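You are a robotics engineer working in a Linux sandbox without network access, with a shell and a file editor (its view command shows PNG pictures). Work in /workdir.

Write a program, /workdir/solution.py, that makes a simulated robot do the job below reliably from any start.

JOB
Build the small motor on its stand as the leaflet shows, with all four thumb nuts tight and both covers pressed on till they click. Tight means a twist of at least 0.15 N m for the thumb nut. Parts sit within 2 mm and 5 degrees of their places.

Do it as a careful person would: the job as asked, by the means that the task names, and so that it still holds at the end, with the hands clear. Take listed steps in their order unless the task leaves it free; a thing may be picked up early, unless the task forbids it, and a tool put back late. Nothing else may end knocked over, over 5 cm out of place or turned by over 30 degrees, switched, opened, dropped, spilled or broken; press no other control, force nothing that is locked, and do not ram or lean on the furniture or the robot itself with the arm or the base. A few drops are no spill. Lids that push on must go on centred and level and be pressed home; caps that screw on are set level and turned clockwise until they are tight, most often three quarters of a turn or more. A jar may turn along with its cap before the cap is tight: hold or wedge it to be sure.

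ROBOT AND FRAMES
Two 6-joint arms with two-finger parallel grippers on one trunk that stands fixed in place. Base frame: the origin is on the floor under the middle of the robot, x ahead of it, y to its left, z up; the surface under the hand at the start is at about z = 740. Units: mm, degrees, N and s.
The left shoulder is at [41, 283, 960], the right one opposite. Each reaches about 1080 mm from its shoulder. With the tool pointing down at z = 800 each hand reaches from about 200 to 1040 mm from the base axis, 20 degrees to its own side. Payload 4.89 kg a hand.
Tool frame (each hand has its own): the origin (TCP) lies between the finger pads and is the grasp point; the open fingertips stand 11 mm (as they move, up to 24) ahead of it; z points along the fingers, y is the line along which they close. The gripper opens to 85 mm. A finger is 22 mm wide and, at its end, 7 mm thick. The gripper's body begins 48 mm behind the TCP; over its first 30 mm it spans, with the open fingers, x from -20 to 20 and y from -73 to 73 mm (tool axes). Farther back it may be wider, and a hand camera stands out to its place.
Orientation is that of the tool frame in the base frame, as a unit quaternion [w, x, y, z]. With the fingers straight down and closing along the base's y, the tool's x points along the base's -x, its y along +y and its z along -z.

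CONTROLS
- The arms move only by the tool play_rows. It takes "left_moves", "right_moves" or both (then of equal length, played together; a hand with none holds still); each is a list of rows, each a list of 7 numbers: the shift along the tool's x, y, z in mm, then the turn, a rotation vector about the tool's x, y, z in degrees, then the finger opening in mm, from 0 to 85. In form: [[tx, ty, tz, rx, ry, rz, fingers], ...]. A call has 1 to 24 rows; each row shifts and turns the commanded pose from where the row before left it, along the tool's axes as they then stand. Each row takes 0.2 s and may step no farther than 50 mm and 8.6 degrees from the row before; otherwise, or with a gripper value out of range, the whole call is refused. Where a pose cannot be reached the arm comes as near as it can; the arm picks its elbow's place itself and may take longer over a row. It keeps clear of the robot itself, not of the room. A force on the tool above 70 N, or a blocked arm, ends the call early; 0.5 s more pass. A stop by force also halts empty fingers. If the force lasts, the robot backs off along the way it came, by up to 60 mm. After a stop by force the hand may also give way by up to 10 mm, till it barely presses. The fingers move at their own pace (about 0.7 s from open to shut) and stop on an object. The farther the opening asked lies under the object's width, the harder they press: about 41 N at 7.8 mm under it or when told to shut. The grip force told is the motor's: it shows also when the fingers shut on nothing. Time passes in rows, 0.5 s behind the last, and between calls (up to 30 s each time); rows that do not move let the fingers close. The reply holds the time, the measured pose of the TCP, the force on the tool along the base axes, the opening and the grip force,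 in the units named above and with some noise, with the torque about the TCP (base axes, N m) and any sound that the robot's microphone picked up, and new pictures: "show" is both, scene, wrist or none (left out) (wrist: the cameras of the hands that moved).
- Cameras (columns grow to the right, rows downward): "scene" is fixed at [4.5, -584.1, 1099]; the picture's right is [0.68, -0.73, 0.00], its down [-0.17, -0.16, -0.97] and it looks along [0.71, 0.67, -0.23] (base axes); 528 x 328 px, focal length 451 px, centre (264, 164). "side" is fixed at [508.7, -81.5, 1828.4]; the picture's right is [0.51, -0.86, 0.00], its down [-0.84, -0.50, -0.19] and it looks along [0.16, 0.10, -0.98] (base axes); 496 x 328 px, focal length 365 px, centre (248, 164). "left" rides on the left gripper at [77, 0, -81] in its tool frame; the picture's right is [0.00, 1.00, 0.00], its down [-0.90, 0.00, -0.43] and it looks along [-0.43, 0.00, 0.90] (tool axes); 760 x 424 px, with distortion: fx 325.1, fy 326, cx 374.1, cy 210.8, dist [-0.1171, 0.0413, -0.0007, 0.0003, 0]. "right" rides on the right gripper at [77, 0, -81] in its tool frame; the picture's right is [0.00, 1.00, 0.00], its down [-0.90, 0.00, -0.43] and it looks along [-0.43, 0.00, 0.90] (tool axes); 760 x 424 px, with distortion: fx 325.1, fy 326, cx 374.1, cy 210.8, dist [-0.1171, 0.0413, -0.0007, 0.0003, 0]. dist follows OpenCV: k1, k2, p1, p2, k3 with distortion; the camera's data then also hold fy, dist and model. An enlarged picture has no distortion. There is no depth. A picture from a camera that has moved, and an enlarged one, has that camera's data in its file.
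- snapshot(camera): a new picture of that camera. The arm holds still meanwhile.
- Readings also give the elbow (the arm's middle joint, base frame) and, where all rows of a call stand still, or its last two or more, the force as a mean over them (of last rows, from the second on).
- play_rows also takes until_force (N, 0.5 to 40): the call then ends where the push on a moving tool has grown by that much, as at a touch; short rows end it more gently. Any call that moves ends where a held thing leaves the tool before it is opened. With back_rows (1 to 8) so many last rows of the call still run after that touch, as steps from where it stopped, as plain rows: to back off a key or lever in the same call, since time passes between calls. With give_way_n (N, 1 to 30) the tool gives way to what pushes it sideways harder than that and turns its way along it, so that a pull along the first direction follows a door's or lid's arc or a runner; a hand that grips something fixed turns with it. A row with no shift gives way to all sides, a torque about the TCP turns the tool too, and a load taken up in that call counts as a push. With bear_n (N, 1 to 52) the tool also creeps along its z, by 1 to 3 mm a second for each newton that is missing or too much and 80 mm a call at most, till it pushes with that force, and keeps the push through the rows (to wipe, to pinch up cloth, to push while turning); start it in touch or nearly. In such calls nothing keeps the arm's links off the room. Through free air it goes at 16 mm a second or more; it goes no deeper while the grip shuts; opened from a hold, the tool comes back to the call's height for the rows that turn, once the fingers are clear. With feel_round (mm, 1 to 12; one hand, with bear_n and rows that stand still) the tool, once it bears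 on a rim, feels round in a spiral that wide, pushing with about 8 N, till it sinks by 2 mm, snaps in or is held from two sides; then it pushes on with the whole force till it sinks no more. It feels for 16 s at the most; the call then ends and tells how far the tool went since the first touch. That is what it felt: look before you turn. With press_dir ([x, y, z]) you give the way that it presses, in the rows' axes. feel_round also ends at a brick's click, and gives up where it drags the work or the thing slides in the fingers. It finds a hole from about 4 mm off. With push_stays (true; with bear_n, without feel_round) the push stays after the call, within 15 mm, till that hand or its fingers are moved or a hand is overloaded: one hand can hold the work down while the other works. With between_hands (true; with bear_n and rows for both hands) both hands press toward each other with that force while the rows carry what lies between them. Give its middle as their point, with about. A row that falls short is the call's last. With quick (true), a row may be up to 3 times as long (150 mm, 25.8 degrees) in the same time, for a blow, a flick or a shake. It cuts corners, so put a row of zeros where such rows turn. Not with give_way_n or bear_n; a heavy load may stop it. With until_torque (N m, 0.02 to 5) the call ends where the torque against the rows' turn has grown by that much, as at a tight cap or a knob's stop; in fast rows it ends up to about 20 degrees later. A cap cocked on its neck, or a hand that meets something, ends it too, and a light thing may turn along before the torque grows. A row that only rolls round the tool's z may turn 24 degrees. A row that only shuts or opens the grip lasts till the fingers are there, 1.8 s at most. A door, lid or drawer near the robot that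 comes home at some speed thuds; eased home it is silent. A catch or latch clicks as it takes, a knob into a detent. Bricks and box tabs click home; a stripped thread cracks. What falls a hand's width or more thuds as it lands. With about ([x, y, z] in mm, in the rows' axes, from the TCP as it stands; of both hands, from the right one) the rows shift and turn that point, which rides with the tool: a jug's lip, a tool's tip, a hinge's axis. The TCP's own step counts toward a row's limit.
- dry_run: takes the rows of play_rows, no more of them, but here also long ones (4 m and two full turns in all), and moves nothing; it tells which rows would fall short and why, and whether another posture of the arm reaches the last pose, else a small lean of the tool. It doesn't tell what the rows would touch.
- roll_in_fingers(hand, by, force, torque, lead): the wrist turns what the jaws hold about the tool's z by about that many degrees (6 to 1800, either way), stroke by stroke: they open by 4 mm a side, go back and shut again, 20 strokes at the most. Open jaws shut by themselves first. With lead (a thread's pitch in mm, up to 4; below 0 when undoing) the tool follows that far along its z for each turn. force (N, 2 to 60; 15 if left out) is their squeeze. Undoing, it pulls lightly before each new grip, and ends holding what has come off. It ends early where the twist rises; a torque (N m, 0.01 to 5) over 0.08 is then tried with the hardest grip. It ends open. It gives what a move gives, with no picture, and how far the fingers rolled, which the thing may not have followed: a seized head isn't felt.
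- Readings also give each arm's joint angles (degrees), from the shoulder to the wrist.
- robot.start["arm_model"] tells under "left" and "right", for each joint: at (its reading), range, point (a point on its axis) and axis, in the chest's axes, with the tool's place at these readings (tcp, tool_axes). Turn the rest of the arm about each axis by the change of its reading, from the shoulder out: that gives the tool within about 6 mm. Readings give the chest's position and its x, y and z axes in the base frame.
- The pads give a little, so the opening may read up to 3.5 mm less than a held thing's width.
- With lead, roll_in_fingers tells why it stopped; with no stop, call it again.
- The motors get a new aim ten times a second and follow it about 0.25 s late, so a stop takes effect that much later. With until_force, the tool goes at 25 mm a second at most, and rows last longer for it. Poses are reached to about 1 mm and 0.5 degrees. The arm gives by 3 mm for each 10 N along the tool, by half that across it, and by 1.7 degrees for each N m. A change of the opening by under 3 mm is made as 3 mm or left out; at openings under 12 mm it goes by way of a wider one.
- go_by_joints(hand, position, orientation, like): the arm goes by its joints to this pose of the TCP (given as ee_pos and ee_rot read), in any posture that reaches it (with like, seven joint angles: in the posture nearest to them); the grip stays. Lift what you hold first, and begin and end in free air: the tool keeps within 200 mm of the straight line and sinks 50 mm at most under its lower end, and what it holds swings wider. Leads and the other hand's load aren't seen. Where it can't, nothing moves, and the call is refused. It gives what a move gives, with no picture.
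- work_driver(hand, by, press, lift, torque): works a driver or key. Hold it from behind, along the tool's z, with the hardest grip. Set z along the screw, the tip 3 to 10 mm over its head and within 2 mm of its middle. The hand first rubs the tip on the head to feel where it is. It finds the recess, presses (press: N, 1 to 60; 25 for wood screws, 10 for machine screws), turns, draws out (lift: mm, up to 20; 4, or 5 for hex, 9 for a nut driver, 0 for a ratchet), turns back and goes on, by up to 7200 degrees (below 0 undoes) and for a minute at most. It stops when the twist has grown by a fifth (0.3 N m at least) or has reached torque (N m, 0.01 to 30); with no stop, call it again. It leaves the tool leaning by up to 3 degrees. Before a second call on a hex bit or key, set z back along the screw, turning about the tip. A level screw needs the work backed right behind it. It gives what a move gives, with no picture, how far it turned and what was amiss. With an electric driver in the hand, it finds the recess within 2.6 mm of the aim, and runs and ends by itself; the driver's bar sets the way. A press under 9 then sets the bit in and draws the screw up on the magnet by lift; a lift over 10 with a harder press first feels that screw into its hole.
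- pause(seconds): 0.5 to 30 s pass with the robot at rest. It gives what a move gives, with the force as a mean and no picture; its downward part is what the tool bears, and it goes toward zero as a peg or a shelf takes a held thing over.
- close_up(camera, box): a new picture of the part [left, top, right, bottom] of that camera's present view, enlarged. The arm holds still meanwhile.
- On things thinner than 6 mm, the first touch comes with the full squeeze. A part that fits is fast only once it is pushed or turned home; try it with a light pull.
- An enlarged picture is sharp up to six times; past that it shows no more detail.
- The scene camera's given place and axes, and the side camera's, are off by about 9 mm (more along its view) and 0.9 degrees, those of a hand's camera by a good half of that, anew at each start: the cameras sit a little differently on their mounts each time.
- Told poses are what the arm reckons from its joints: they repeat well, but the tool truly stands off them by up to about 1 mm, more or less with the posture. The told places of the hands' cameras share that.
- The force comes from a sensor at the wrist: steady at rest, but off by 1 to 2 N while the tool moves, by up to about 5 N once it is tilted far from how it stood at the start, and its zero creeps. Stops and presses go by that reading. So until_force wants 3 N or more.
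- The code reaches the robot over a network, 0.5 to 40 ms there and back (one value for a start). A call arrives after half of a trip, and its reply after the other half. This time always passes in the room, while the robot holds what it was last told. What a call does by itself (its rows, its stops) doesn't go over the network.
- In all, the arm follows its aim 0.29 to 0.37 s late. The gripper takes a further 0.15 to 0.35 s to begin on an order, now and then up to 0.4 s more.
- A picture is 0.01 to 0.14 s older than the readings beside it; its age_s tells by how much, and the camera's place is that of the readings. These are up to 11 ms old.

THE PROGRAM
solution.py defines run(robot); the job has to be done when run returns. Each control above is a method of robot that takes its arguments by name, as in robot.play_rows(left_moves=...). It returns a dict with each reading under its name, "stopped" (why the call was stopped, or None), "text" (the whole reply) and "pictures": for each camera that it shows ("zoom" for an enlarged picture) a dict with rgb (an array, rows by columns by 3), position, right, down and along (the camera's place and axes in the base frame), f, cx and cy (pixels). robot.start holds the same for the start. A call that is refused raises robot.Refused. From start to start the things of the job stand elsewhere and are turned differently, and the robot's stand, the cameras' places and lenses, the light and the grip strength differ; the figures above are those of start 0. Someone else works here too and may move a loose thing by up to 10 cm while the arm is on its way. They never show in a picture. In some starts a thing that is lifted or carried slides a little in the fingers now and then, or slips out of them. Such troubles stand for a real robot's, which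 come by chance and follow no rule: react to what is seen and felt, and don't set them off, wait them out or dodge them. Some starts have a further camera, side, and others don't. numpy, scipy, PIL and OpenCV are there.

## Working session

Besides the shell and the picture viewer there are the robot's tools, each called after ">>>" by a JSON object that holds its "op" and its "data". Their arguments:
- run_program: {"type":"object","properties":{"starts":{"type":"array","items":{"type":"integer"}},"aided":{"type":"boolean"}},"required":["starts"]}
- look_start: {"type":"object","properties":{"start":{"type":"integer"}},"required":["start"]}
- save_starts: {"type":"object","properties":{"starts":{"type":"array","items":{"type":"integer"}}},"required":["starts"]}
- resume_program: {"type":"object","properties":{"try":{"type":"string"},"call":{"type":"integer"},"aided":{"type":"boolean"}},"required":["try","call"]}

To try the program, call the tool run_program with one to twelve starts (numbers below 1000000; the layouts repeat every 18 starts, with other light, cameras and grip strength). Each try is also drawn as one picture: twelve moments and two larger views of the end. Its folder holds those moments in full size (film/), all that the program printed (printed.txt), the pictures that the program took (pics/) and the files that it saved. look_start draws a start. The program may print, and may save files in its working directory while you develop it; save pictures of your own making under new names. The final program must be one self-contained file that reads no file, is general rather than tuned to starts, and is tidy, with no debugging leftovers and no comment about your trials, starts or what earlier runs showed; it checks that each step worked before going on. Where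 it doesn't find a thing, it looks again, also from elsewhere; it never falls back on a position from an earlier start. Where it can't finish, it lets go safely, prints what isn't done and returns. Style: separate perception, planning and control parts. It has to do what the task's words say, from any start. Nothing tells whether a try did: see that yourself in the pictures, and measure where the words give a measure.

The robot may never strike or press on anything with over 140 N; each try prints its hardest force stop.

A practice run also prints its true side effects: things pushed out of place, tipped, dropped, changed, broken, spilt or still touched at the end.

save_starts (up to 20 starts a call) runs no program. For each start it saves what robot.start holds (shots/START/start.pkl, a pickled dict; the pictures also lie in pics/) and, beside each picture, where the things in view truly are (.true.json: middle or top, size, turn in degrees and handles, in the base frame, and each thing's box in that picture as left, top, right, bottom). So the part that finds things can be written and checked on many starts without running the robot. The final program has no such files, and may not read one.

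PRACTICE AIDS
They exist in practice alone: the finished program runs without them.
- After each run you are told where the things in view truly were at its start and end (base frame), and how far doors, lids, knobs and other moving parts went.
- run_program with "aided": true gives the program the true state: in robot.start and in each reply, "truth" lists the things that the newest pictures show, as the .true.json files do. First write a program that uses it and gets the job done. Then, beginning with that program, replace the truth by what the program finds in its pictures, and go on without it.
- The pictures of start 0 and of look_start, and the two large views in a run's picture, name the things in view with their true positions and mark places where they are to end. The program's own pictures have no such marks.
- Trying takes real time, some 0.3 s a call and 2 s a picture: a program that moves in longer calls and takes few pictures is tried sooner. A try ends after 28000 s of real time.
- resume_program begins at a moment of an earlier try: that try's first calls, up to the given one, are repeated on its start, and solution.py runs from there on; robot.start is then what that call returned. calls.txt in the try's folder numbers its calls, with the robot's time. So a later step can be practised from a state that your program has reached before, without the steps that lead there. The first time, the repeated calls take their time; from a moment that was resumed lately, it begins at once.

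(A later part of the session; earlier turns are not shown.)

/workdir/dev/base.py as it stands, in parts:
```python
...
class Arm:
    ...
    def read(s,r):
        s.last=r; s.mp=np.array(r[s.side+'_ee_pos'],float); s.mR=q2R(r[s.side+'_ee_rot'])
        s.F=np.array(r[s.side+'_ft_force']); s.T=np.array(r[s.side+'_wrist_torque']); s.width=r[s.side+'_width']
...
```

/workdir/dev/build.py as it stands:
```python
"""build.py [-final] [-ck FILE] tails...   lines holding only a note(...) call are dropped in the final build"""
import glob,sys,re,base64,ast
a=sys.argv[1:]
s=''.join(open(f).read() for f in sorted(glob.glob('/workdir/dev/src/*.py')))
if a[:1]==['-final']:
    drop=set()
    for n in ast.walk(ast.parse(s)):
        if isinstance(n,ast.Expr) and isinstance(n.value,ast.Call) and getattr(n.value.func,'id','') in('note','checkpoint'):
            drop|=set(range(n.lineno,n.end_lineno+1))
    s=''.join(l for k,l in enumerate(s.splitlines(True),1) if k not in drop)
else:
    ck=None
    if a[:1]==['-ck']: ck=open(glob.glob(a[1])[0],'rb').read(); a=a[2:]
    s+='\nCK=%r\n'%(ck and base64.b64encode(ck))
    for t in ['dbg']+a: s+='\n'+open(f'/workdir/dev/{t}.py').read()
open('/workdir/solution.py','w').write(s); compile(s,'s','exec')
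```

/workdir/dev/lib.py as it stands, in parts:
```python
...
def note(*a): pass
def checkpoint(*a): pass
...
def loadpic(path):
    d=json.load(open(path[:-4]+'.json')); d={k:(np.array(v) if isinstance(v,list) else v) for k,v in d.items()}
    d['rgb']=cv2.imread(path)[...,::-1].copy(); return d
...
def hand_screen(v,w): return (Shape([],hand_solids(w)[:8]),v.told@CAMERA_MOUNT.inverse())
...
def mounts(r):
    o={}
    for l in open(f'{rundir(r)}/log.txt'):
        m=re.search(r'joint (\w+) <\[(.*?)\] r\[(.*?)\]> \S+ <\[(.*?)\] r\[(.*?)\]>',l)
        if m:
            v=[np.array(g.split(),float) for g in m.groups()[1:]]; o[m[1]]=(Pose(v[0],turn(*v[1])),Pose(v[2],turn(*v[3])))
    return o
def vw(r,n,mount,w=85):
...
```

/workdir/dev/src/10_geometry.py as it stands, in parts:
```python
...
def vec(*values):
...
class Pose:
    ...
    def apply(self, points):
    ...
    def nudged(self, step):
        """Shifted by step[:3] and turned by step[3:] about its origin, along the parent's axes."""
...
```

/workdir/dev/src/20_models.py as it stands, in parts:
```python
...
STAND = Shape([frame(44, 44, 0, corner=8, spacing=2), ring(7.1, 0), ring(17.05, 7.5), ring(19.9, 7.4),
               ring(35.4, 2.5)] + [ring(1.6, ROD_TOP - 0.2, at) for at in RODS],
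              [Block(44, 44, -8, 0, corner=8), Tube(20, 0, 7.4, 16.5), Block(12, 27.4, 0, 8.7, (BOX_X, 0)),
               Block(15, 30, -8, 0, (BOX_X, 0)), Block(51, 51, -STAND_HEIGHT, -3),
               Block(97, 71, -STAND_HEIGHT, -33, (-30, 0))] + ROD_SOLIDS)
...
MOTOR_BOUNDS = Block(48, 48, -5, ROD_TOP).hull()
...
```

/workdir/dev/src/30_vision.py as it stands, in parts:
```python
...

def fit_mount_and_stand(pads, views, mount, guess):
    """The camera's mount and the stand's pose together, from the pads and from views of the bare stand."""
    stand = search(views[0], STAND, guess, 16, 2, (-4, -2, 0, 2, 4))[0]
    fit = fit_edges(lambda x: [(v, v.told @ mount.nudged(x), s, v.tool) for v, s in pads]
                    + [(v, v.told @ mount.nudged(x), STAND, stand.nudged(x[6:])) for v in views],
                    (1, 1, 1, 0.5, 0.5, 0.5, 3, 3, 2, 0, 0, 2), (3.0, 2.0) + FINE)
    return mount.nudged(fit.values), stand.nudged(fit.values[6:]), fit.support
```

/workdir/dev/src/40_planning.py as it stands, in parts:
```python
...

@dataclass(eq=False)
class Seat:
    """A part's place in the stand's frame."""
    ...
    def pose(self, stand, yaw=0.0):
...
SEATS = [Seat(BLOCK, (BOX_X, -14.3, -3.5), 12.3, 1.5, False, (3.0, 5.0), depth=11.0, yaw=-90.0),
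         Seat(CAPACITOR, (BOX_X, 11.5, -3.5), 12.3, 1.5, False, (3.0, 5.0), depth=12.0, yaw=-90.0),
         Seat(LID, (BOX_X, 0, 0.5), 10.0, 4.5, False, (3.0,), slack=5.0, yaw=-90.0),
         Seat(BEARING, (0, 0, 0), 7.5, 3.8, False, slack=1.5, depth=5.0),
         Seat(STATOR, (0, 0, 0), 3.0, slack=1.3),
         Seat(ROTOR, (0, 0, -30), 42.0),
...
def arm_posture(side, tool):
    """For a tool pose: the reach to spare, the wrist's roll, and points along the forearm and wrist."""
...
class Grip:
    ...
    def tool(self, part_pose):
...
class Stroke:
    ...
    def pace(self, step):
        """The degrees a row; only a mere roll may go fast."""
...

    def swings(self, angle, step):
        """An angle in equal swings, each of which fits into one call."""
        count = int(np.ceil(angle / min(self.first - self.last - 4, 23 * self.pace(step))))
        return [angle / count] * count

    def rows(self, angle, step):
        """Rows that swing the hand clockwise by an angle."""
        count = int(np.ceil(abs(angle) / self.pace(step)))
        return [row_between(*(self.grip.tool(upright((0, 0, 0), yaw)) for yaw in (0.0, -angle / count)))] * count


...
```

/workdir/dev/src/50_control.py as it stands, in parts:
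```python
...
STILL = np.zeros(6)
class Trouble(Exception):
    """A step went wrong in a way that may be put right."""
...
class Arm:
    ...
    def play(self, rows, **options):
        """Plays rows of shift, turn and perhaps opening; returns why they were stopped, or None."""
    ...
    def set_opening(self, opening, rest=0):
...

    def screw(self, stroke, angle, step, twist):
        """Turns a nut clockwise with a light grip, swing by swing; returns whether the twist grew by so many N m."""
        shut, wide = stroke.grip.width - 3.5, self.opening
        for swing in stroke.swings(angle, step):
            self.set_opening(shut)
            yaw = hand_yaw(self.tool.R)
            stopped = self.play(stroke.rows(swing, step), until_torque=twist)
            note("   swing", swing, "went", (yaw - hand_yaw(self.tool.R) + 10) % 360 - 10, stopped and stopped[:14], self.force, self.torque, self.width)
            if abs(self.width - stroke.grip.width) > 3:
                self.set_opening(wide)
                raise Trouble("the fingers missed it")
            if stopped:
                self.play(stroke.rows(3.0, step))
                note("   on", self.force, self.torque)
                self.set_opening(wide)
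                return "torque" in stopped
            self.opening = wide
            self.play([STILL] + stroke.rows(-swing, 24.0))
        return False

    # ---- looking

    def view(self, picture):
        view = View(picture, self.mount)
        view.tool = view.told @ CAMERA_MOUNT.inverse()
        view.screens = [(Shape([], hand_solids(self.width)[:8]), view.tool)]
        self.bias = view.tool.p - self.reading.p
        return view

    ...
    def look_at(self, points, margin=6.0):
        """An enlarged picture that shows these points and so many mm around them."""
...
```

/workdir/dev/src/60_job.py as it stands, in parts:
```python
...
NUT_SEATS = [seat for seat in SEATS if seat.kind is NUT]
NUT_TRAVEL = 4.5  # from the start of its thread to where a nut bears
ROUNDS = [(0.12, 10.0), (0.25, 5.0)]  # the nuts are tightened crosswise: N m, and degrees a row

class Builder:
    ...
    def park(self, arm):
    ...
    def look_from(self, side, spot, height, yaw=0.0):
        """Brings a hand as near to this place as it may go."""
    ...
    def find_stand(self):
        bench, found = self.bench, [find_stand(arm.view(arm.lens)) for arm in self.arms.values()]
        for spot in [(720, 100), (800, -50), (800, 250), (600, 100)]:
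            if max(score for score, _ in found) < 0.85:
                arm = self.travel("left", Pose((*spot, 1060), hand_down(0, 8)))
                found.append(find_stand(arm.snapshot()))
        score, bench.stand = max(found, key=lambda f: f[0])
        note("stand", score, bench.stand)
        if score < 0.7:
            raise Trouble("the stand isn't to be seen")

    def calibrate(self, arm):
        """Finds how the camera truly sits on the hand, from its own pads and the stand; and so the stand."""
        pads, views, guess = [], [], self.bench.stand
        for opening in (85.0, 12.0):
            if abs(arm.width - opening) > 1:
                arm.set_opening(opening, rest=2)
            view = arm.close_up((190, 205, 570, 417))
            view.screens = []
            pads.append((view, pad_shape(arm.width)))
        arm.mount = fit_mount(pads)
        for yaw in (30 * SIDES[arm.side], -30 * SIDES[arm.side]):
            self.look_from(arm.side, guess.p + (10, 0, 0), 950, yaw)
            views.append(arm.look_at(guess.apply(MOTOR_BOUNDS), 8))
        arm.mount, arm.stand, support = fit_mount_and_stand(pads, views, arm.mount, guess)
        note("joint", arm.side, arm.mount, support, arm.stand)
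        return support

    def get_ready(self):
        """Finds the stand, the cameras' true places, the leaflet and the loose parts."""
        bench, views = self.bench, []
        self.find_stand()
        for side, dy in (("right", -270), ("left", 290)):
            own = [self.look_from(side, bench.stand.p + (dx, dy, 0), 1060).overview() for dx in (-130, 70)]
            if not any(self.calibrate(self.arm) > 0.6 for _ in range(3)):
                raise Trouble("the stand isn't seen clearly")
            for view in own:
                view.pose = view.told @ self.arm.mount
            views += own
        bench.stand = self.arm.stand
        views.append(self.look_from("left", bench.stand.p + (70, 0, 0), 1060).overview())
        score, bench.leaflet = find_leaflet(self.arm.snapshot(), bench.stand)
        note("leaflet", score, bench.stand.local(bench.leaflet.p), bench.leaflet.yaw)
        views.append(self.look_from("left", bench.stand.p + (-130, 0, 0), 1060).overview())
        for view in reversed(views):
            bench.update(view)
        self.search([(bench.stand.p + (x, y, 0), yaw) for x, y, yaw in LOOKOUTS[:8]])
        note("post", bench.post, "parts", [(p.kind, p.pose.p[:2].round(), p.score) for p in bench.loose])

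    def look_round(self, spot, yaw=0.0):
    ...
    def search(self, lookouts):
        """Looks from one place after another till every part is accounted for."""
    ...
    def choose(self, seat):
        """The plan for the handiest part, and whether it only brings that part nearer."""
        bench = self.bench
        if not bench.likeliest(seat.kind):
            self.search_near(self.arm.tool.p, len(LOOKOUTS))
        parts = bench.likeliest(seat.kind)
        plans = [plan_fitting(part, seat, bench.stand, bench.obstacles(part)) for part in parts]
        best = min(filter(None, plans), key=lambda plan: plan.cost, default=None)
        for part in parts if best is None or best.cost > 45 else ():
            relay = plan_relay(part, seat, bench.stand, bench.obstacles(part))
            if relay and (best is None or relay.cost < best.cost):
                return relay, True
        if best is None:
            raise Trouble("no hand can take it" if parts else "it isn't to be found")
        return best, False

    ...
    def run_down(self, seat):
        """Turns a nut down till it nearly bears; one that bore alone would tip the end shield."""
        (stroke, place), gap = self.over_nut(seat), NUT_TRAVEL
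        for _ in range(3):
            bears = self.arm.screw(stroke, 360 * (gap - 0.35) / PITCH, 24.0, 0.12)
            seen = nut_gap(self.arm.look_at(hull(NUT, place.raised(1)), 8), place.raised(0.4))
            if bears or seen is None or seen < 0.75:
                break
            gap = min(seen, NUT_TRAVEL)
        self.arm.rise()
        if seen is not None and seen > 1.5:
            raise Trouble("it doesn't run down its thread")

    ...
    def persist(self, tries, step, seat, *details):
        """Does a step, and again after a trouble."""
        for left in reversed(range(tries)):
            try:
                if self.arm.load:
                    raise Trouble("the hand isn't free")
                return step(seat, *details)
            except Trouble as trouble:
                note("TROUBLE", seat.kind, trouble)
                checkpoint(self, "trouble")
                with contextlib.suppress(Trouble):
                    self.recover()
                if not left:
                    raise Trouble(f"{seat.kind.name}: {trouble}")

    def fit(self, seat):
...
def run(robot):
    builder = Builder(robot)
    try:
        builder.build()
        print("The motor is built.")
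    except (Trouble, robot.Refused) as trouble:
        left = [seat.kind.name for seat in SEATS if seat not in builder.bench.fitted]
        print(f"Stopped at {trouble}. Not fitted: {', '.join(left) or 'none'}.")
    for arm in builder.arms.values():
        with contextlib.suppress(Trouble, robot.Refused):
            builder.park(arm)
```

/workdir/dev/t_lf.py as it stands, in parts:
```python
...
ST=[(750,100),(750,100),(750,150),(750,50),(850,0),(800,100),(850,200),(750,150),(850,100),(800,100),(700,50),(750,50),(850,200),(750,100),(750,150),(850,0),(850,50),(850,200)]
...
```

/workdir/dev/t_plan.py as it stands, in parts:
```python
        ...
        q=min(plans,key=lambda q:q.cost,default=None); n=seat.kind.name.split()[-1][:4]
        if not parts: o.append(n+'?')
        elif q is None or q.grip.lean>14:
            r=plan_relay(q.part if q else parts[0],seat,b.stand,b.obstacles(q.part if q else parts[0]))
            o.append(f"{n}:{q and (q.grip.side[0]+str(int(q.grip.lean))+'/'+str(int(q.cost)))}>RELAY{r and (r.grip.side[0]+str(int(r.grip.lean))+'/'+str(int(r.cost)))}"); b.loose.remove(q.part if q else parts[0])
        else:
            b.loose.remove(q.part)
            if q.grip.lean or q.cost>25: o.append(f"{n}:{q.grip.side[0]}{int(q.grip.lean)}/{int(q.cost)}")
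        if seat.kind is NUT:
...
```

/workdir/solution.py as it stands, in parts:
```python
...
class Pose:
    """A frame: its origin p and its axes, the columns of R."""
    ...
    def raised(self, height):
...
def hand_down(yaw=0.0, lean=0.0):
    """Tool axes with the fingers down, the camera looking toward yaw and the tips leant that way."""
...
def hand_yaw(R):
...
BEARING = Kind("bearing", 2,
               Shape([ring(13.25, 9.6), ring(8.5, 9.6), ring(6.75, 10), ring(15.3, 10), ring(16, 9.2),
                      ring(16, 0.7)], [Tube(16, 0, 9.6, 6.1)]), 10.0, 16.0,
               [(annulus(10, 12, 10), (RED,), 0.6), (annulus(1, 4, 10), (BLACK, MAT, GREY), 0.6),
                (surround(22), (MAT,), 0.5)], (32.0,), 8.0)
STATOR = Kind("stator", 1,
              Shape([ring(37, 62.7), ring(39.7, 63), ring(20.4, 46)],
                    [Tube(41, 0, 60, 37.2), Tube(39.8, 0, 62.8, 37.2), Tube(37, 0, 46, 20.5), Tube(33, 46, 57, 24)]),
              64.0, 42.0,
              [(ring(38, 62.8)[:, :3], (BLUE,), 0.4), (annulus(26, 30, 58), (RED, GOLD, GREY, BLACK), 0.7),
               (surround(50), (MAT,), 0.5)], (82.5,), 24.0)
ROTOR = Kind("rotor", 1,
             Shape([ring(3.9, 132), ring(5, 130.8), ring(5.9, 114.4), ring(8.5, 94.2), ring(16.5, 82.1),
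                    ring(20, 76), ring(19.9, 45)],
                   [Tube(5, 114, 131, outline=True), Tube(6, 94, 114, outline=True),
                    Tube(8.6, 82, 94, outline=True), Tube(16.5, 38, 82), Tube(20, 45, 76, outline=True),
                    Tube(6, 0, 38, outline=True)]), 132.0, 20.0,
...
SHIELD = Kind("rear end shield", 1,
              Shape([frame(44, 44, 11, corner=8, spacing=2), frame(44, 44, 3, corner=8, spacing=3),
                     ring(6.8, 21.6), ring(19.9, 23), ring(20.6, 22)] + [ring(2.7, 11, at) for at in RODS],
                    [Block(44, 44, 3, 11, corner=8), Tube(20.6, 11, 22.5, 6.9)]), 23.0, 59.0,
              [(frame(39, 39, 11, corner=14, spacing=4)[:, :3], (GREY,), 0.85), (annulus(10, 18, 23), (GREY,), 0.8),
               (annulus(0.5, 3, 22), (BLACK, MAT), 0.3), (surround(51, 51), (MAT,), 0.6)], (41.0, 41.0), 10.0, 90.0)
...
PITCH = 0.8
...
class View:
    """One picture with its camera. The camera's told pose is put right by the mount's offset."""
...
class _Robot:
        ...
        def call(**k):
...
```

```bash
cd /workdir; cat runs/019_start10/log.txt | cut -c1-170 | grep -v "swing 3[01].*None"
```

```text
[3]  load [ 0.03 -0.01 -0.01  0.01  0.    0.  ] 0.88 181
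[4]  motor [ 0.22  0.09  0.4   0.    0.   -0.04] 0.70 561
[6]  load [ 0.02 -0.01 -0.03  0.   -0.    0.  ] 0.90 181
[7]  motor [ 0.21  0.02  0.37  0.    0.   -0.1 ] 0.67 506
[7] CHECKPOINT over thumb nut real 22.98 cpu 1.83
[14]  above [ 0.66 -0.04 14.57] [-0.5  0.   0. ]
[15]    stage 9.50 [ 0.46 -0.04 10.57] [-0.9  0.   1.9]
[16]    stage 7.40 [-0.04  0.16  6.87] [-1.5 -0.1  0.5]
[17]    touch 4.00 [-0.44  0.06  4.47] [-0.3  0.1  0.9]
[20]  motor [0.33 0.48 0.35 0.   0.   0.08] 0.70 538
[21]  seated [-0.16 -0.13  4.33] 0.00 0.81 219
[21]  stroke left 0.00 145.79 -178.21
[23]  motor [ 0.29  0.31 -0.11  0.    0.    0.15] 0.62 563
[44]  nut 0.35 0.89 [-0.1   0.02  0.  ] 1.00 gap 0.22
[45] plan thumb nut right lean 0.00 width 21.40 <[ 655.   -240.    766.26] r[0. 0. 0.]> <[665.09  14.24 897.48] r[ 0.    0.   14.95]> 7.93
[48]  on bench <[ 654.99 -240.02  740.42] r[0. 0. 0.]> 0.89 219
[51]  on bench <[ 654.91 -239.9   740.42] r[0. 0. 0.]> 0.86 218
[53]  shut 21.10 [ 0.2 -0.6  0.2] [ 0.32  0.04 -0.05]
[54]  gripped [-0.1  -0.05 -0.1   0.    0.    0.  ] 0.89 190
[56]  load [ 0.04 -0.   -0.05  0.02 -0.03  0.  ] 0.91 190
[57]  motor [ 0.62  0.33 -0.07  0.    0.   -0.01] 0.76 340
[59]  load [ 0.02 -0.   -0.04  0.03 -0.02  0.  ] 0.91 190
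[60]  motor [0.34 0.3  0.11 0.   0.   0.01] 0.76 314
[60] CHECKPOINT over thumb nut real 541.71 cpu 7.29
[66]  above [-0.21 -0.12 14.85] [ 0.3 -0.9 -0.4]
[67]    stage 9.50 [-0.41 -0.22  9.65] [-0.1 -0.8  0.1]
[68]    stage 7.40 [-0.41 -0.22  7.35] [ 0.  -1.2 -0.1]
[69]    touch 4.00 [-0.71 -0.32  4.75] [-0.1 -1.3  0.7]
[72]  motor [-0.05 -0.18 -0.09  0.    0.    0.01] 0.74 415
[73]  seated [-0.37 -0.08  5.07] 0.00 0.73 219
[73]  stroke right 0.00 187.30 -136.70
[75]  motor [-0.35 -0.38 -0.03  0.    0.    0.09] 0.65 502
[104]  nut 0.85 0.89 [-0.48  0.02  0.  ] 0.90 gap 0.22
[105] CHECKPOINT done thumb nut real 1073.67 cpu 9.31
[105] plan thumb nut right lean 0.00 width 21.40 <[ 648.   -101.    766.26] r[0. 0. 0.]> <[735.09  14.18 897.48] r[  0.     0.   -15.05]> 8.04
[107]  on bench <[ 648.38 -101.64  740.42] r[0. 0. 0.]> 0.87 219
[110]  on bench <[ 648.37 -101.48  740.42] r[0. 0. 0.]> 0.95 219
[112]  shut 22.00 [ 0.1 -1.   0.1] [-0.09  0.45  0.3 ]
[113]  gripped [-0.08  0.02 -0.05  0.    0.    0.  ] 0.93 193
[115]  load [ 0.03 -0.   -0.04  0.01 -0.02  0.  ] 0.91 193
[116]  motor [-0.42 -0.23 -0.01  0.    0.    0.11] 0.73 485
[118]  load [ 0.01 -0.   -0.06  0.01 -0.02  0.  ] 0.93 193
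[119]  motor [-0.41 -0.12  0.18  0.    0.    0.11] 0.70 454
[119] CHECKPOINT over thumb nut real 1129.29 cpu 12.24
[126]  above [ 0.36  0.53 15.27] [ 0.2 -1.1 -0.4]
[127]    stage 9.50 [ 0.26  0.43 10.67] [-1.2 -1.7  3.1]
[128]    touch 4.00 [-0.24  0.33  9.97] [ 0.  -0.8 -1.2]
[129]    stage 7.40 [-0.14  0.33  7.77] [ 0.  -0.8 -0.7]
[130]    touch 8.00 [-0.44  0.13  4.77] [ 0.5 -1.1  0.4]
[133]  motor [-0.16 -0.01  0.2   0.    0.    0.24] 0.74 476
[134]  seated [-0.31 -0.03  4.78] 0.00 0.84 219
[134]  stroke right 0.00 185.14 -138.86
[137]  motor [-0.2  -0.66  0.12  0.    0.    0.03] 0.68 436
[163]  nut 0.03 0.86 [0.17 0.01 0.  ] 0.93 gap 0.25
[164] CHECKPOINT done thumb nut real 1656.94 cpu 14.32
[164] plan thumb nut left lean 0.00 width 21.40 <[819.   131.   766.26] r[  0.   0. -15.]> <[665.15  84.24 897.48] r[  0.     0.   -15.05]> 8.38
[167]  on bench <[818.56 130.15 738.82] r[  0.   0. -15.]> 0.81 219
[170]  on bench <[818.82 130.2  738.82] r[  0.   0. -15.]> 0.87 219
[172]  shut 22.00 [-1.   0.6  0.2] [0.4  0.2  0.42]
[173]  gripped [-0.2  -0.04 -0.16  0.    0.    0.  ] 0.87 186
[175]  load [ 0.04 -0.   -0.06 -0.01 -0.01  0.  ] 0.90 186
[176]  motor [-0.08 -0.32  0.13  0.    0.    0.1 ] 0.74 346
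[178]  load [ 0.04 -0.   -0.07 -0.02 -0.01  0.  ] 0.91 186
[179]  motor [-0.08 -0.05  0.16  0.    0.    0.14] 0.70 294
[179] CHECKPOINT over thumb nut real 1721.92 cpu 16.86
[182]  above [-0.19 -0.24 14.9 ] [-0.7  0.8 -0.3]
[183]    stage 9.50 [-0.39 -0.24 10.2 ] [-0.9  0.6  0.2]
[184]    stage 7.40 [-0.29 -0.34  6.9 ] [-1.   0.5  0.3]
[185]    touch 4.00 [-0.49  0.06  4.5 ] [-1.   0.9  0.7]
[188]  motor [-0.19  0.03  0.11  0.    0.    0.28] 0.68 394
[189]  seated [-0.3  -0.01  5.01] 0.00 0.87 219
[189]  stroke left 0.00 144.14 -179.86
[191]  motor [ 0.16 -0.03  0.19  0.    0.    0.02] 0.62 430
[214]  nut 0.15 0.88 [ 0.05 -0.02  0.  ] 1.00 gap 0.23
[215] CHECKPOINT nuts down real 2204.45 cpu 18.95
[215]  stroke left 0.00 145.79 -178.21
[217]  motor [ 0.04  0.01  0.08  0.    0.   -0.33] 0.64 541
[221]    swing 200.00 went 200.07 None [-0.7  0.7 -0.4] [-0.17 -0.03 -0.02] 21.60
[224]    swing 200.00 went 110.79 stopped in row [-0.3  0.7  0.2] [-0.04 -0.05 -0.12] 22.00
[225]    on [ 0.   0.9 -0.2] [-0.11 -0.04  0.1 ]
[227]  nut -0.71 0.84 [-0.09 -0.13  0.  ] 0.83 gap -0.52
[228]  stroke left 0.00 138.75 -185.25
[230]  motor [ 0.41  0.21 -0.34  0.    0.   -0.31] 0.72 566
[236]    swing 200.00 went 200.23 None [-0.3  0.6  0.1] [-0.08 -0.03  0.01] 22.00
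[239]    swing 200.00 went 70.44 stopped in row [-0.8  1.2  0.7] [-0.14 -0.11 -0.12] 21.10
[240]    on [-0.3  0.5  0.2] [-0.08 -0.06  0.1 ]
[242]  nut 0.12 0.84 [0.17 0.38 0.  ] 0.79 gap -0.46
[243]  stroke left 0.00 140.78 -183.22
[245]  motor [ 0.34  0.03 -0.38  0.    0.   -0.16] 0.79 391
[253]    swing 200.00 went 200.23 None [ 0.1  3.1 -3.1] [-0.07 -0.1  -0.01] 21.10
[256]    swing 200.00 went 94.43 stopped in row [-0.4  0.6  0. ] [-0.07 -0.07 -0.08] 21.60
[257]    on [-0.3  0.3  0. ] [-0.06 -0.09  0.15]
[259]  nut -0.55 0.81 [0.03 0.02 0.  ] 0.69 gap -0.59
[260]  stroke left 0.00 144.14 -179.86
[262]  motor [ 0.56 -0.26  0.22  0.    0.   -0.23] 0.65 430
[274]    swing 200.00 went 199.80 None [ 0.   0.1 -0.4] [-0.03 -0.04 -0.05] 21.10
[277]    swing 200.00 went 91.79 stopped in row [-0.1  0.3  1. ] [-0.01 -0.03 -0.09] 21.60
[278]    on [0.7 0.2 0.3] [-0.05 -0.01  0.17]
[280]  nut -0.48 0.83 [ 0.04 -0.06  0.  ] 0.83 gap -0.46
[281]  stroke left 0.00 145.79 -178.21
[283]  motor [ 0.33 -0.19  0.06  0.    0.   -0.31] 0.64 538
[295]    swing 111.11 went 15.10 stopped in row [0.1 0.7 0. ] [-0.09  0.   -0.12] 21.10
[296]    on [0.2 0.4 0. ] [-0.04  0.01  0.23]
[298]  nut -0.69 0.88 [ 0.07 -0.13  0.  ] 0.97 gap -0.49
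[299]  stroke left 0.00 138.75 -185.25
[301]  motor [ 0.59 -0.19 -0.22  0.    0.   -0.3 ] 0.68 563
[306]    swing 111.11 went 54.70 stopped in row [0.3 0.6 0.4] [-0.08 -0.01 -0.06] 21.60
[307]    on [-0.2  0.2  0.3] [0.01 0.01 0.22]
[309]  nut -0.15 0.78 [-0.13  0.21  0.  ] 0.86 gap -0.41
[310]  stroke left 0.00 140.78 -183.22
[312]  motor [ 0.3  -0.2  -0.51  0.    0.   -0.19] 0.77 394
[321]    swing 111.11 went 47.39 stopped in row [ 0.3  0.2 -0.1] [-0.01  0.02 -0.07] 21.60
[322]    on [0.3 0.7 0. ] [-0.09  0.02  0.27]
[324]  nut -0.10 0.84 [-0.1  0.2  0. ] 0.79 gap -0.38
[325]  stroke left 0.00 144.14 -179.86
[327]  motor [ 0.52 -0.12  0.1   0.    0.   -0.22] 0.63 431
[339]    swing 111.11 went 110.65 None [-0.2  0.4  0.2] [-0.04 -0.04  0.16] 22.00
[342]    swing 111.11 went 15.04 stopped in row [-0.1  0.9  0.3] [-0.1  -0.02 -0.04] 21.60
[343]    on [ 0.5  0.2 -0.1] [-0.05  0.07  0.22]
[345]  nut -0.07 0.94 [-0.16  0.2   0.  ] 0.97 gap -0.41
[346]  stroke left 0.00 145.79 -178.21
[348]  motor [ 0.11  0.27 -0.08  0.    0.   -0.58] 0.66 542
[354]    swing 111.11 went 17.29 stopped in row [-0.1  0.5  0.1] [-0.05 -0.02 -0.07] 21.60
[355]    on [0.1 0.5 0.2] [-0.04  0.02  0.21]
[357]  nut -0.61 0.83 [ 0.04 -0.1   0.  ] 1.00 gap -0.46
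[358]  stroke left 0.00 138.75 -185.25
[360]  motor [ 0.02  0.16 -0.46  0.    0.   -0.51] 0.66 564
[364]    swing 111.11 went 29.56 stopped in row [-0.5  0.5  0. ] [-0.08 -0.09 -0.08] 21.60
[365]    on [0.  0.4 0.2] [-0.03 -0.01  0.19]
[367]  nut 0.04 0.86 [-0.16  0.32  0.  ] 0.97 gap -0.44
[368]  stroke left 0.00 140.78 -183.22
[370]  motor [ 0.06 -0.17 -0.44  0.    0.   -0.43] 0.79 392
[382]    swing 111.11 went 20.59 stopped in row [0.  0.7 0.5] [-0.1   0.02 -0.06] 21.60
[383]    on [ 0.   0.1 -0.1] [-0.03  0.03  0.2 ]
[385]  nut 0.15 0.93 [-0.24  0.36  0.  ] 1.00 gap -0.44
[386]  stroke left 0.00 144.14 -179.86
[388]  motor [ 0.16 -0.07  0.06  0.    0.   -0.37] 0.62 430
[393]    swing 111.11 went 16.10 stopped in row [-0.1  0.2 -0.2] [-0.03 -0.04 -0.05] 21.60
[394]    on [ 0.1  1.  -0.5] [-0.16  0.03  0.21]
[396]  nut -0.42 0.92 [-0.   -0.01  0.  ] 0.97 gap -0.42
[397] CHECKPOINT done thumb nut real 3784.43 cpu 31.42
[397] plan encoder wheel right lean 0.00 width 18.00 <[ 727.   -128.    768.39] r[0. 0. 0.]> <[700.12  49.21 896.11] r[ 0.    0.   -0.05]> 11.54
[400]  on bench <[ 726.87 -128.35  740.42] r[0. 0. 0.]> 0.87 262
[403]  on bench <[ 727.04 -128.21  740.42] r[0. 0. 0.]> 0.90 263
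[405]  shut 18.00 [ 0.4 -1.   0. ] [ 0.24 -0.21  0.46]
[406]  gripped [-0.41  0.08  0.01  0.    0.    0.  ] 0.71 187
[408]  load [-0.12  0.01  0.07  0.02 -0.12  0.  ] 0.76 183
[409]  motor [-0.04  0.24 -0.32  0.    0.   -0.53] 0.71 435
[411]  load [-0.11  0.01  0.05  0.03 -0.11  0.  ] 0.75 183
[412]  motor [-0.26  0.25 -0.13  0.    0.   -0.44] 0.66 425
[412] CHECKPOINT over encoder wheel real 3840.94 cpu 34.54
[419]  above [-0.09  0.34 20.31] [ 0.5 -0.7 -0.7]
[420]    stage 15.00 [ 0.11  0.04 15.31] [ 0.2 -0.4 -0.4]
[421]    stage 3.00 [0.21 0.14 3.21] [ 0.3 -0.3 -0.3]
[422]    touch 4.00 [ 0.41  0.44 -0.29] [ 0.4 -0.5  0.1]
[425]  motor [ 0.03  0.08 -0.08  0.    0.   -0.51] 0.67 483
[426]  seated [ 0.3   0.28 -0.19] 0.00 0.93 245
[426] CHECKPOINT done encoder wheel real 3913.41 cpu 35.54
[426] plan encoder cover right lean 0.00 width 46.90 <[ 695.   -400.    778.63] r[0. 0. 0.]> <[700.12  49.21 895.95] r[ 0.    0.   -0.05]> 7.34
[428]  on bench <[ 695.41 -400.65  740.42] r[0. 0. 0.]> 0.85 311
[431]  on bench <[ 695.3  -400.64  740.42] r[0. 0. 0.]> 0.84 315
[433]  shut 46.90 [ 0.  -0.6  0.3] [-0.54 -0.04  0.4 ]
[434]  gripped [ 0.24 -0.01 -0.01  0.    0.    0.  ] 0.82 201
[436]  load [ 0.04 -0.   -0.11  0.02 -0.04  0.  ] 0.91 201
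[437]  motor [ 0.13  0.01  0.1   0.    0.   -0.5 ] 0.72 345
[439]  load [ 0.03  0.   -0.09  0.02 -0.03  0.  ] 0.89 201
[440]  motor [-0.06  0.24 -0.22  0.    0.   -0.47] 0.74 315
[440] CHECKPOINT over encoder cover real 3974.73 cpu 38.31
[446]  above [ 0.14 -0.06 14.99] [ 0.  -0.6 -0.9]
[447]    stage 9.50 [0.14 0.04 9.19] [ 0.4 -0.9 -0.9]
[448]    stage 5.50 [-0.06  0.14  5.39] [ 0.4 -0.6 -0.6]
[449]    touch 4.00 [ 0.14 -0.06  1.19] [ 0.6 -0.4  0.5]
[452]  motor [-0.07  0.05 -0.4   0.    0.   -0.57] 0.77 320
[453]  seated [-0.03  0.02  1.47] 0.00 0.84 315
[455]  motor [-0.13  0.15 -0.19  0.    0.   -0.52] 0.79 321
[457]    press [0.  0.  0.7] [-0.02 -0.01  0.  ] [699.74  49.66 918.33] 0
[458]    press [-0.7 -0.7  7.1] [0.02 0.02 0.  ] [699.84  49.76 918.03] 0
[459]    press [-0.2  0.2 13.7] [ 0.04 -0.07  0.  ] [700.14  49.66 917.83] 0
[460]    press [-1.7 -3.2 18.4] [-0.04  0.06  0.01] [700.14  49.86 916.93] 1
[461]  pressed to 0.47
[463]  motor [-0.15  0.18  0.07  0.    0.   -0.5 ] 0.83 271
[464]  seated [-0.11  0.04  0.03] 0.00 0.91 243
[464] CHECKPOINT done encoder cover real 4121.03 cpu 41.36
[465] END real 4132.00 cpu 41.37
```

View /workdir/runs/019_start10/film.png

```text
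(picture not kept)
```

```bash
cd /workdir
python - <<'E'
p='/workdir/dev/src/50_control.py'; s=open(p).read()
a=s.index('    def screw(self'); b=s.index('    # ---- looking')
s=s[:a]+'''    def screw(self, stroke, angle, step, twist):
        """Turns a nut clockwise with a light grip, swing by swing; returns whether it withstood so many N m."""
        shut, wide = stroke.grip.width - 3.5, self.opening
        for swing in stroke.swings(angle, step):
            free = self.torque[2]
            self.set_opening(shut)
            if abs(self.width - stroke.grip.width) > 3:
                self.set_opening(wide)
                raise Trouble("the fingers missed it")
            stopped = self.play(stroke.rows(swing, step), until_torque=twist)
            note("   swing", swing, "yaw", hand_yaw(self.tool.R), stopped and stopped[:14], self.force, self.torque, self.width)
            if stopped:
                firm = any(self.twist_on(stroke) - free > 0.8 * twist for _ in range(6))
                self.set_opening(wide)
                return firm
            self.opening = wide
            self.play([STILL] + stroke.rows(-swing, 24.0))
        return False

    def twist_on(self, stroke):
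        """Turns a little farther and tells the twist that then stays."""
        self.play(stroke.rows(3.0, 3.0))
        note("   on", self.force, self.torque)
        return self.torque[2]

'''+s[b:]
s=s.replace('''@dataclass
class Load:''','''class Stuck(Exception):
    """The job can't go on."""


@dataclass
class Load:''')
open(p,'w').write(s)
p='/workdir/dev/src/40_planning.py'; s=open(p).read()
a=s.index('    def swings(self'); b=s.index('    def rows(self')
s=s[:a]+'''    def swings(self, angle, step):
        """An angle in swings that each fit into one call."""
        longest = min(self.first - self.last - 4, 23.5 * self.pace(step))
        return [min(longest, angle - done) for done in np.arange(0, angle - 1, longest)]

'''+s[b:]
open(p,'w').write(s)
p='/workdir/dev/src/60_job.py'; s=open(p).read()
s=s.replace('NUT_TRAVEL = 4.5  #','NUT_TRAVEL = 4.75  #').replace('ROUNDS = [(0.12, 10.0), (0.25, 5.0)]','ROUNDS = [(0.12, 12.5), (0.25, 5.0)]')
s=s.replace('360 * (gap - 0.35) / PITCH','360 * (gap - 0.5) / PITCH').replace('place.raised(0.4))','place)').replace('seen < 0.75','seen < 1.0').replace('seen > 1.5','seen > 1.8')
s=s.replace('''        if best is None:
            raise Trouble("no hand can take it" if parts else "it isn't to be found")
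''','''        if not parts:
            raise Stuck(f"the {seat.kind.name} isn't to be found")
        if best is None:
            bench.loose.remove(parts[0])
            self.look_round(parts[0].pose.p)
            raise Trouble("no hand can take it")
''')
s=s.replace('raise Trouble(f"{seat.kind.name}: {trouble}")','raise Stuck(f"{seat.kind.name}: {trouble}") from trouble')
s=s.replace('raise Trouble("the stand isn','raise Stuck("the stand isn')
s=s.replace('except (Trouble, robot.Refused) as trouble:','except (Stuck, Trouble, robot.Refused) as trouble:').replace('f"Stopped at {trouble}. Not','f"Stopped: {trouble}. Not')
open(p,'w').write(s)
E
cat > dev/x6.py <<'E'
def main(b):
    # all steps but the screwing; parts that fail are skipped where the rest can go on
    Builder.run_down=lambda s,seat: None
    ROUNDS.clear()
    if b.bench.stand is None: b.get_ready(); checkpoint(b,'ready')
    out=[]
    for seat in SEATS:
        if seat in b.bench.fitted: continue
        try: b.fit(seat)
        except Stuck as e:
            note('STUCK',e); out.append(str(e))
            if seat.kind in (BEARING,STATOR,ROTOR,SHIELD): break
            if seat not in b.bench.fitted: b.bench.fitted.append(seat)
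    print(out)
    for a in b.arms.values(): b.park(a)
E
python dev/build.py x6; python - <<'E'
import ast,builtins
src=open('/workdir/solution.py').read(); t=ast.parse(src)
names={n.id for n in ast.walk(t) if isinstance(n,ast.Name) and isinstance(n.ctx,ast.Load)}
defd={n.id for n in ast.walk(t) if isinstance(n,ast.Name) and not isinstance(n.ctx,ast.Load)}|{n.name for n in ast.walk(t) if isinstance(n,(ast.FunctionDef,ast.ClassDef))}|{a.arg for n in ast.walk(t) if isinstance(n,ast.arguments) for a in n.args+n.kwonlyargs+[x for x in(n.vararg,n.kwarg) if x]}|{(a.asname or a.name) for n in ast.walk(t) if isinstance(n,(ast.Import,ast.ImportFrom)) for a in n.names}|set(dir(builtins))
print(names-defd)
E
cat > /tmp/t.py <<'E'
import sys; sys.path.insert(0,'/workdir/dev')
from lib import *
from t_lf import ST
for s in range(18):
    o=[]
    for c in('left','right'):
        v=View(loadpic(f'/workdir/shots/{s}/pics/000_{c}.png')); v.screens=[hand_screen(v,85)]; sc,p=find_stand(v); o.append((round(sc,2),p and (p.p[:2]-ST[s]).round().tolist(),p and round(p.yaw)))
    print(s,o)
for spot in [(720, 100), (800, -50), (800, 250), (600, 100)]: print(arm_posture('left',Pose((*spot,1060),hand_down(0,8)))[:2])
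E
python /tmp/t.py
```

```text
{'trouble'}
0 [(0.91, [2.0, 6.0], 0), (0.95, [4.0, 6.0], 0)]
1 [(0.97, [5.0, -1.0], 0), (0.95, [-2.0, 4.0], 0)]
2 [(0.97, [7.0, -4.0], 0), (0.91, [4.0, 6.0], 0)]
3 [(0.97, [2.0, 2.0], 0), (0.95, [-1.0, 12.0], 0)]
4 [(0.0, [-38.0, 710.0], 0), (0.0, [-16.0, 154.0], 0)]
5 [(1.0, [-2.0, 4.0], 0), (0.94, [4.0, 20.0], 0)]
6 [(0.95, [-2.0, -4.0], 0), (0.92, [2.0, 16.0], 0)]
7 [(0.96, [-7.0, 3.0], 0), (0.97, [-12.0, -1.0], 0)]
8 [(1.0, [0.0, -6.0], -8), (0.0, None, None)]
9 [(0.93, [4.0, 6.0], -4), (0.85, [-16.0, -3.0], 0)]
10 [(0.97, [-9.0, 3.0], 0), (0.0, [224.0, 24.0], 0)]
11 [(0.99, [5.0, -2.0], 0), (0.95, [-2.0, 10.0], 0)]
12 [(0.93, [-16.0, 2.0], 8), (0.94, [2.0, -2.0], 0)]
13 [(0.97, [-2.0, 0.0], 0), (0.96, [0.0, 0.0], 0)]
14 [(0.0, [-108.0, -12.0], 0), (0.87, [-16.0, -6.0], 0)]
15 [(0.95, [-9.0, 0.0], -4), (0.96, [6.0, -4.0], 0)]
16 [(0.94, [-12.0, -6.0], -12), (0.92, [-14.0, -12.0], 0)]
17 [(0.97, [-10.0, 4.0], 0), (0.0, [-102.0, 0.0], 0)]
(np.float64(141.61790485400945), np.float64(15.931703105430653))
(np.float64(9.300252223556868), np.float64(24.3419456385885))
(np.float64(121.06181782488716), np.float64(2.8755979425540454))
(np.float64(232.62829801143118), np.float64(19.19116441777755))
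```

```bash
cd /workdir; python - <<'E'
p='/workdir/dev/src/60_job.py'; s=open(p).read()
s=s.replace('''            self.look_from(arm.side, guess.p + (10, 0, 0), 950, yaw)
            views.append(''','''            self.look_from(arm.side, guess.p + (10, 0, 0), 950, yaw)
            if not views:
                guess = locate_stand(arm.look_at(guess.apply(MOTOR_BOUNDS), 40), guess)
            views.append(''')
open(p,'w').write(s)
p='/workdir/dev/src/30_vision.py'; s=open(p).read()
s=s.replace('''def fit_mount_and_stand(pads, views, mount, guess):''','''def locate_stand(view, guess):
    """The bare stand's pose to within a few mm, from a rough guess."""
    rough = search(view, STAND, guess, 33, 3, np.arange(-18, 19, 3))[0]
    return search(view, STAND, rough, 4.5, 1.5, np.arange(-3, 3.1, 1.5))[0]


def fit_mount_and_stand(pads, views, mount, guess):''').replace('search(views[0], STAND, guess, 16, 2, (-4, -2, 0, 2, 4))[0]','search(views[0], STAND, guess, 6, 1.5, (-2, 0, 2))[0]')
open(p,'w').write(s)
E
cat > /tmp/t.py <<'E'
import sys,time; sys.path.insert(0,'/workdir/dev')
from lib import *
rng=np.random.default_rng(0)
for r in ('016_start1','016_start10','016_start13','016_start3','016_start5'):
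    m=mounts(r)
    for side,n in (('right',10),('left',22)):
        v=vw(r,n,m[side][0]); st=m[side][1]; o=[]
        for k in range(4):
            g=st.nudged(vec(*rng.uniform(-20,20,2),rng.uniform(-1.5,1.5),0,0,rng.uniform(-13,13))); t=time.time()
            p=locate_stand(v,g); o.append(((p.p-st.p)[:2].round().tolist(),round(p.yaw-st.yaw,1)))
        print(r,side,o,round(time.time()-t,1))
E
python /tmp/t.py
```

```text
016_start1 right [([1.0, -0.0], -0.6), ([1.0, 0.0], -0.0), ([0.0, 1.0], -0.9), ([-1.0, 1.0], -0.9)] 0.8
016_start1 left [([-0.0, 0.0], -0.5), ([1.0, -0.0], 0.8), ([0.0, -0.0], 0.5), ([-0.0, 0.0], 0.1)] 1.0
016_start10 right [([0.0, -0.0], -0.4), ([-1.0, 1.0], -0.7), ([-0.0, 0.0], 0.3), ([0.0, 1.0], 0.2)] 0.9
016_start10 left [([-0.0, -0.0], 0.7), ([0.0, 0.0], -0.1), ([-0.0, -0.0], 0.4), ([1.0, -0.0], 0.6)] 0.8
016_start13 right [([1.0, -1.0], -0.5), ([-1.0, 1.0], -0.9), ([1.0, 0.0], -0.4), ([0.0, 0.0], 0.5)] 0.8
016_start13 left [([-0.0, -0.0], -0.1), ([-0.0, 0.0], 0.7), ([-0.0, 0.0], 0.2), ([0.0, -0.0], -0.1)] 0.8
016_start3 right [([-1.0, -1.0], -0.6), ([-1.0, -0.0], 0.5), ([-0.0, 0.0], -0.8), ([-0.0, 0.0], -0.3)] 0.9
016_start3 left [([-0.0, 0.0], 0.3), ([-1.0, -1.0], 0.7), ([-0.0, 0.0], 0.1), ([-1.0, 0.0], 0.4)] 0.7
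016_start5 right [([-0.0, 1.0], -0.1), ([0.0, -1.0], -0.8), ([-1.0, 1.0], -0.4), ([-1.0, 1.0], -0.2)] 0.7
016_start5 left [([1.0, -0.0], 0.9), ([-0.0, -0.0], -0.5), ([-0.0, 0.0], -0.7), ([-0.0, 0.0], 0.5)] 0.7
```

```bash
cd /workdir; python - <<'E'
p='/workdir/dev/src/60_job.py'; s=open(p).read()
s=s.replace('''            views += own
        bench.stand = self.arm.stand
''','''            bench.stand, views = self.arm.stand, views + own
''')
open(p,'w').write(s)
E
python dev/build.py x6
```

```text
(no output)
```

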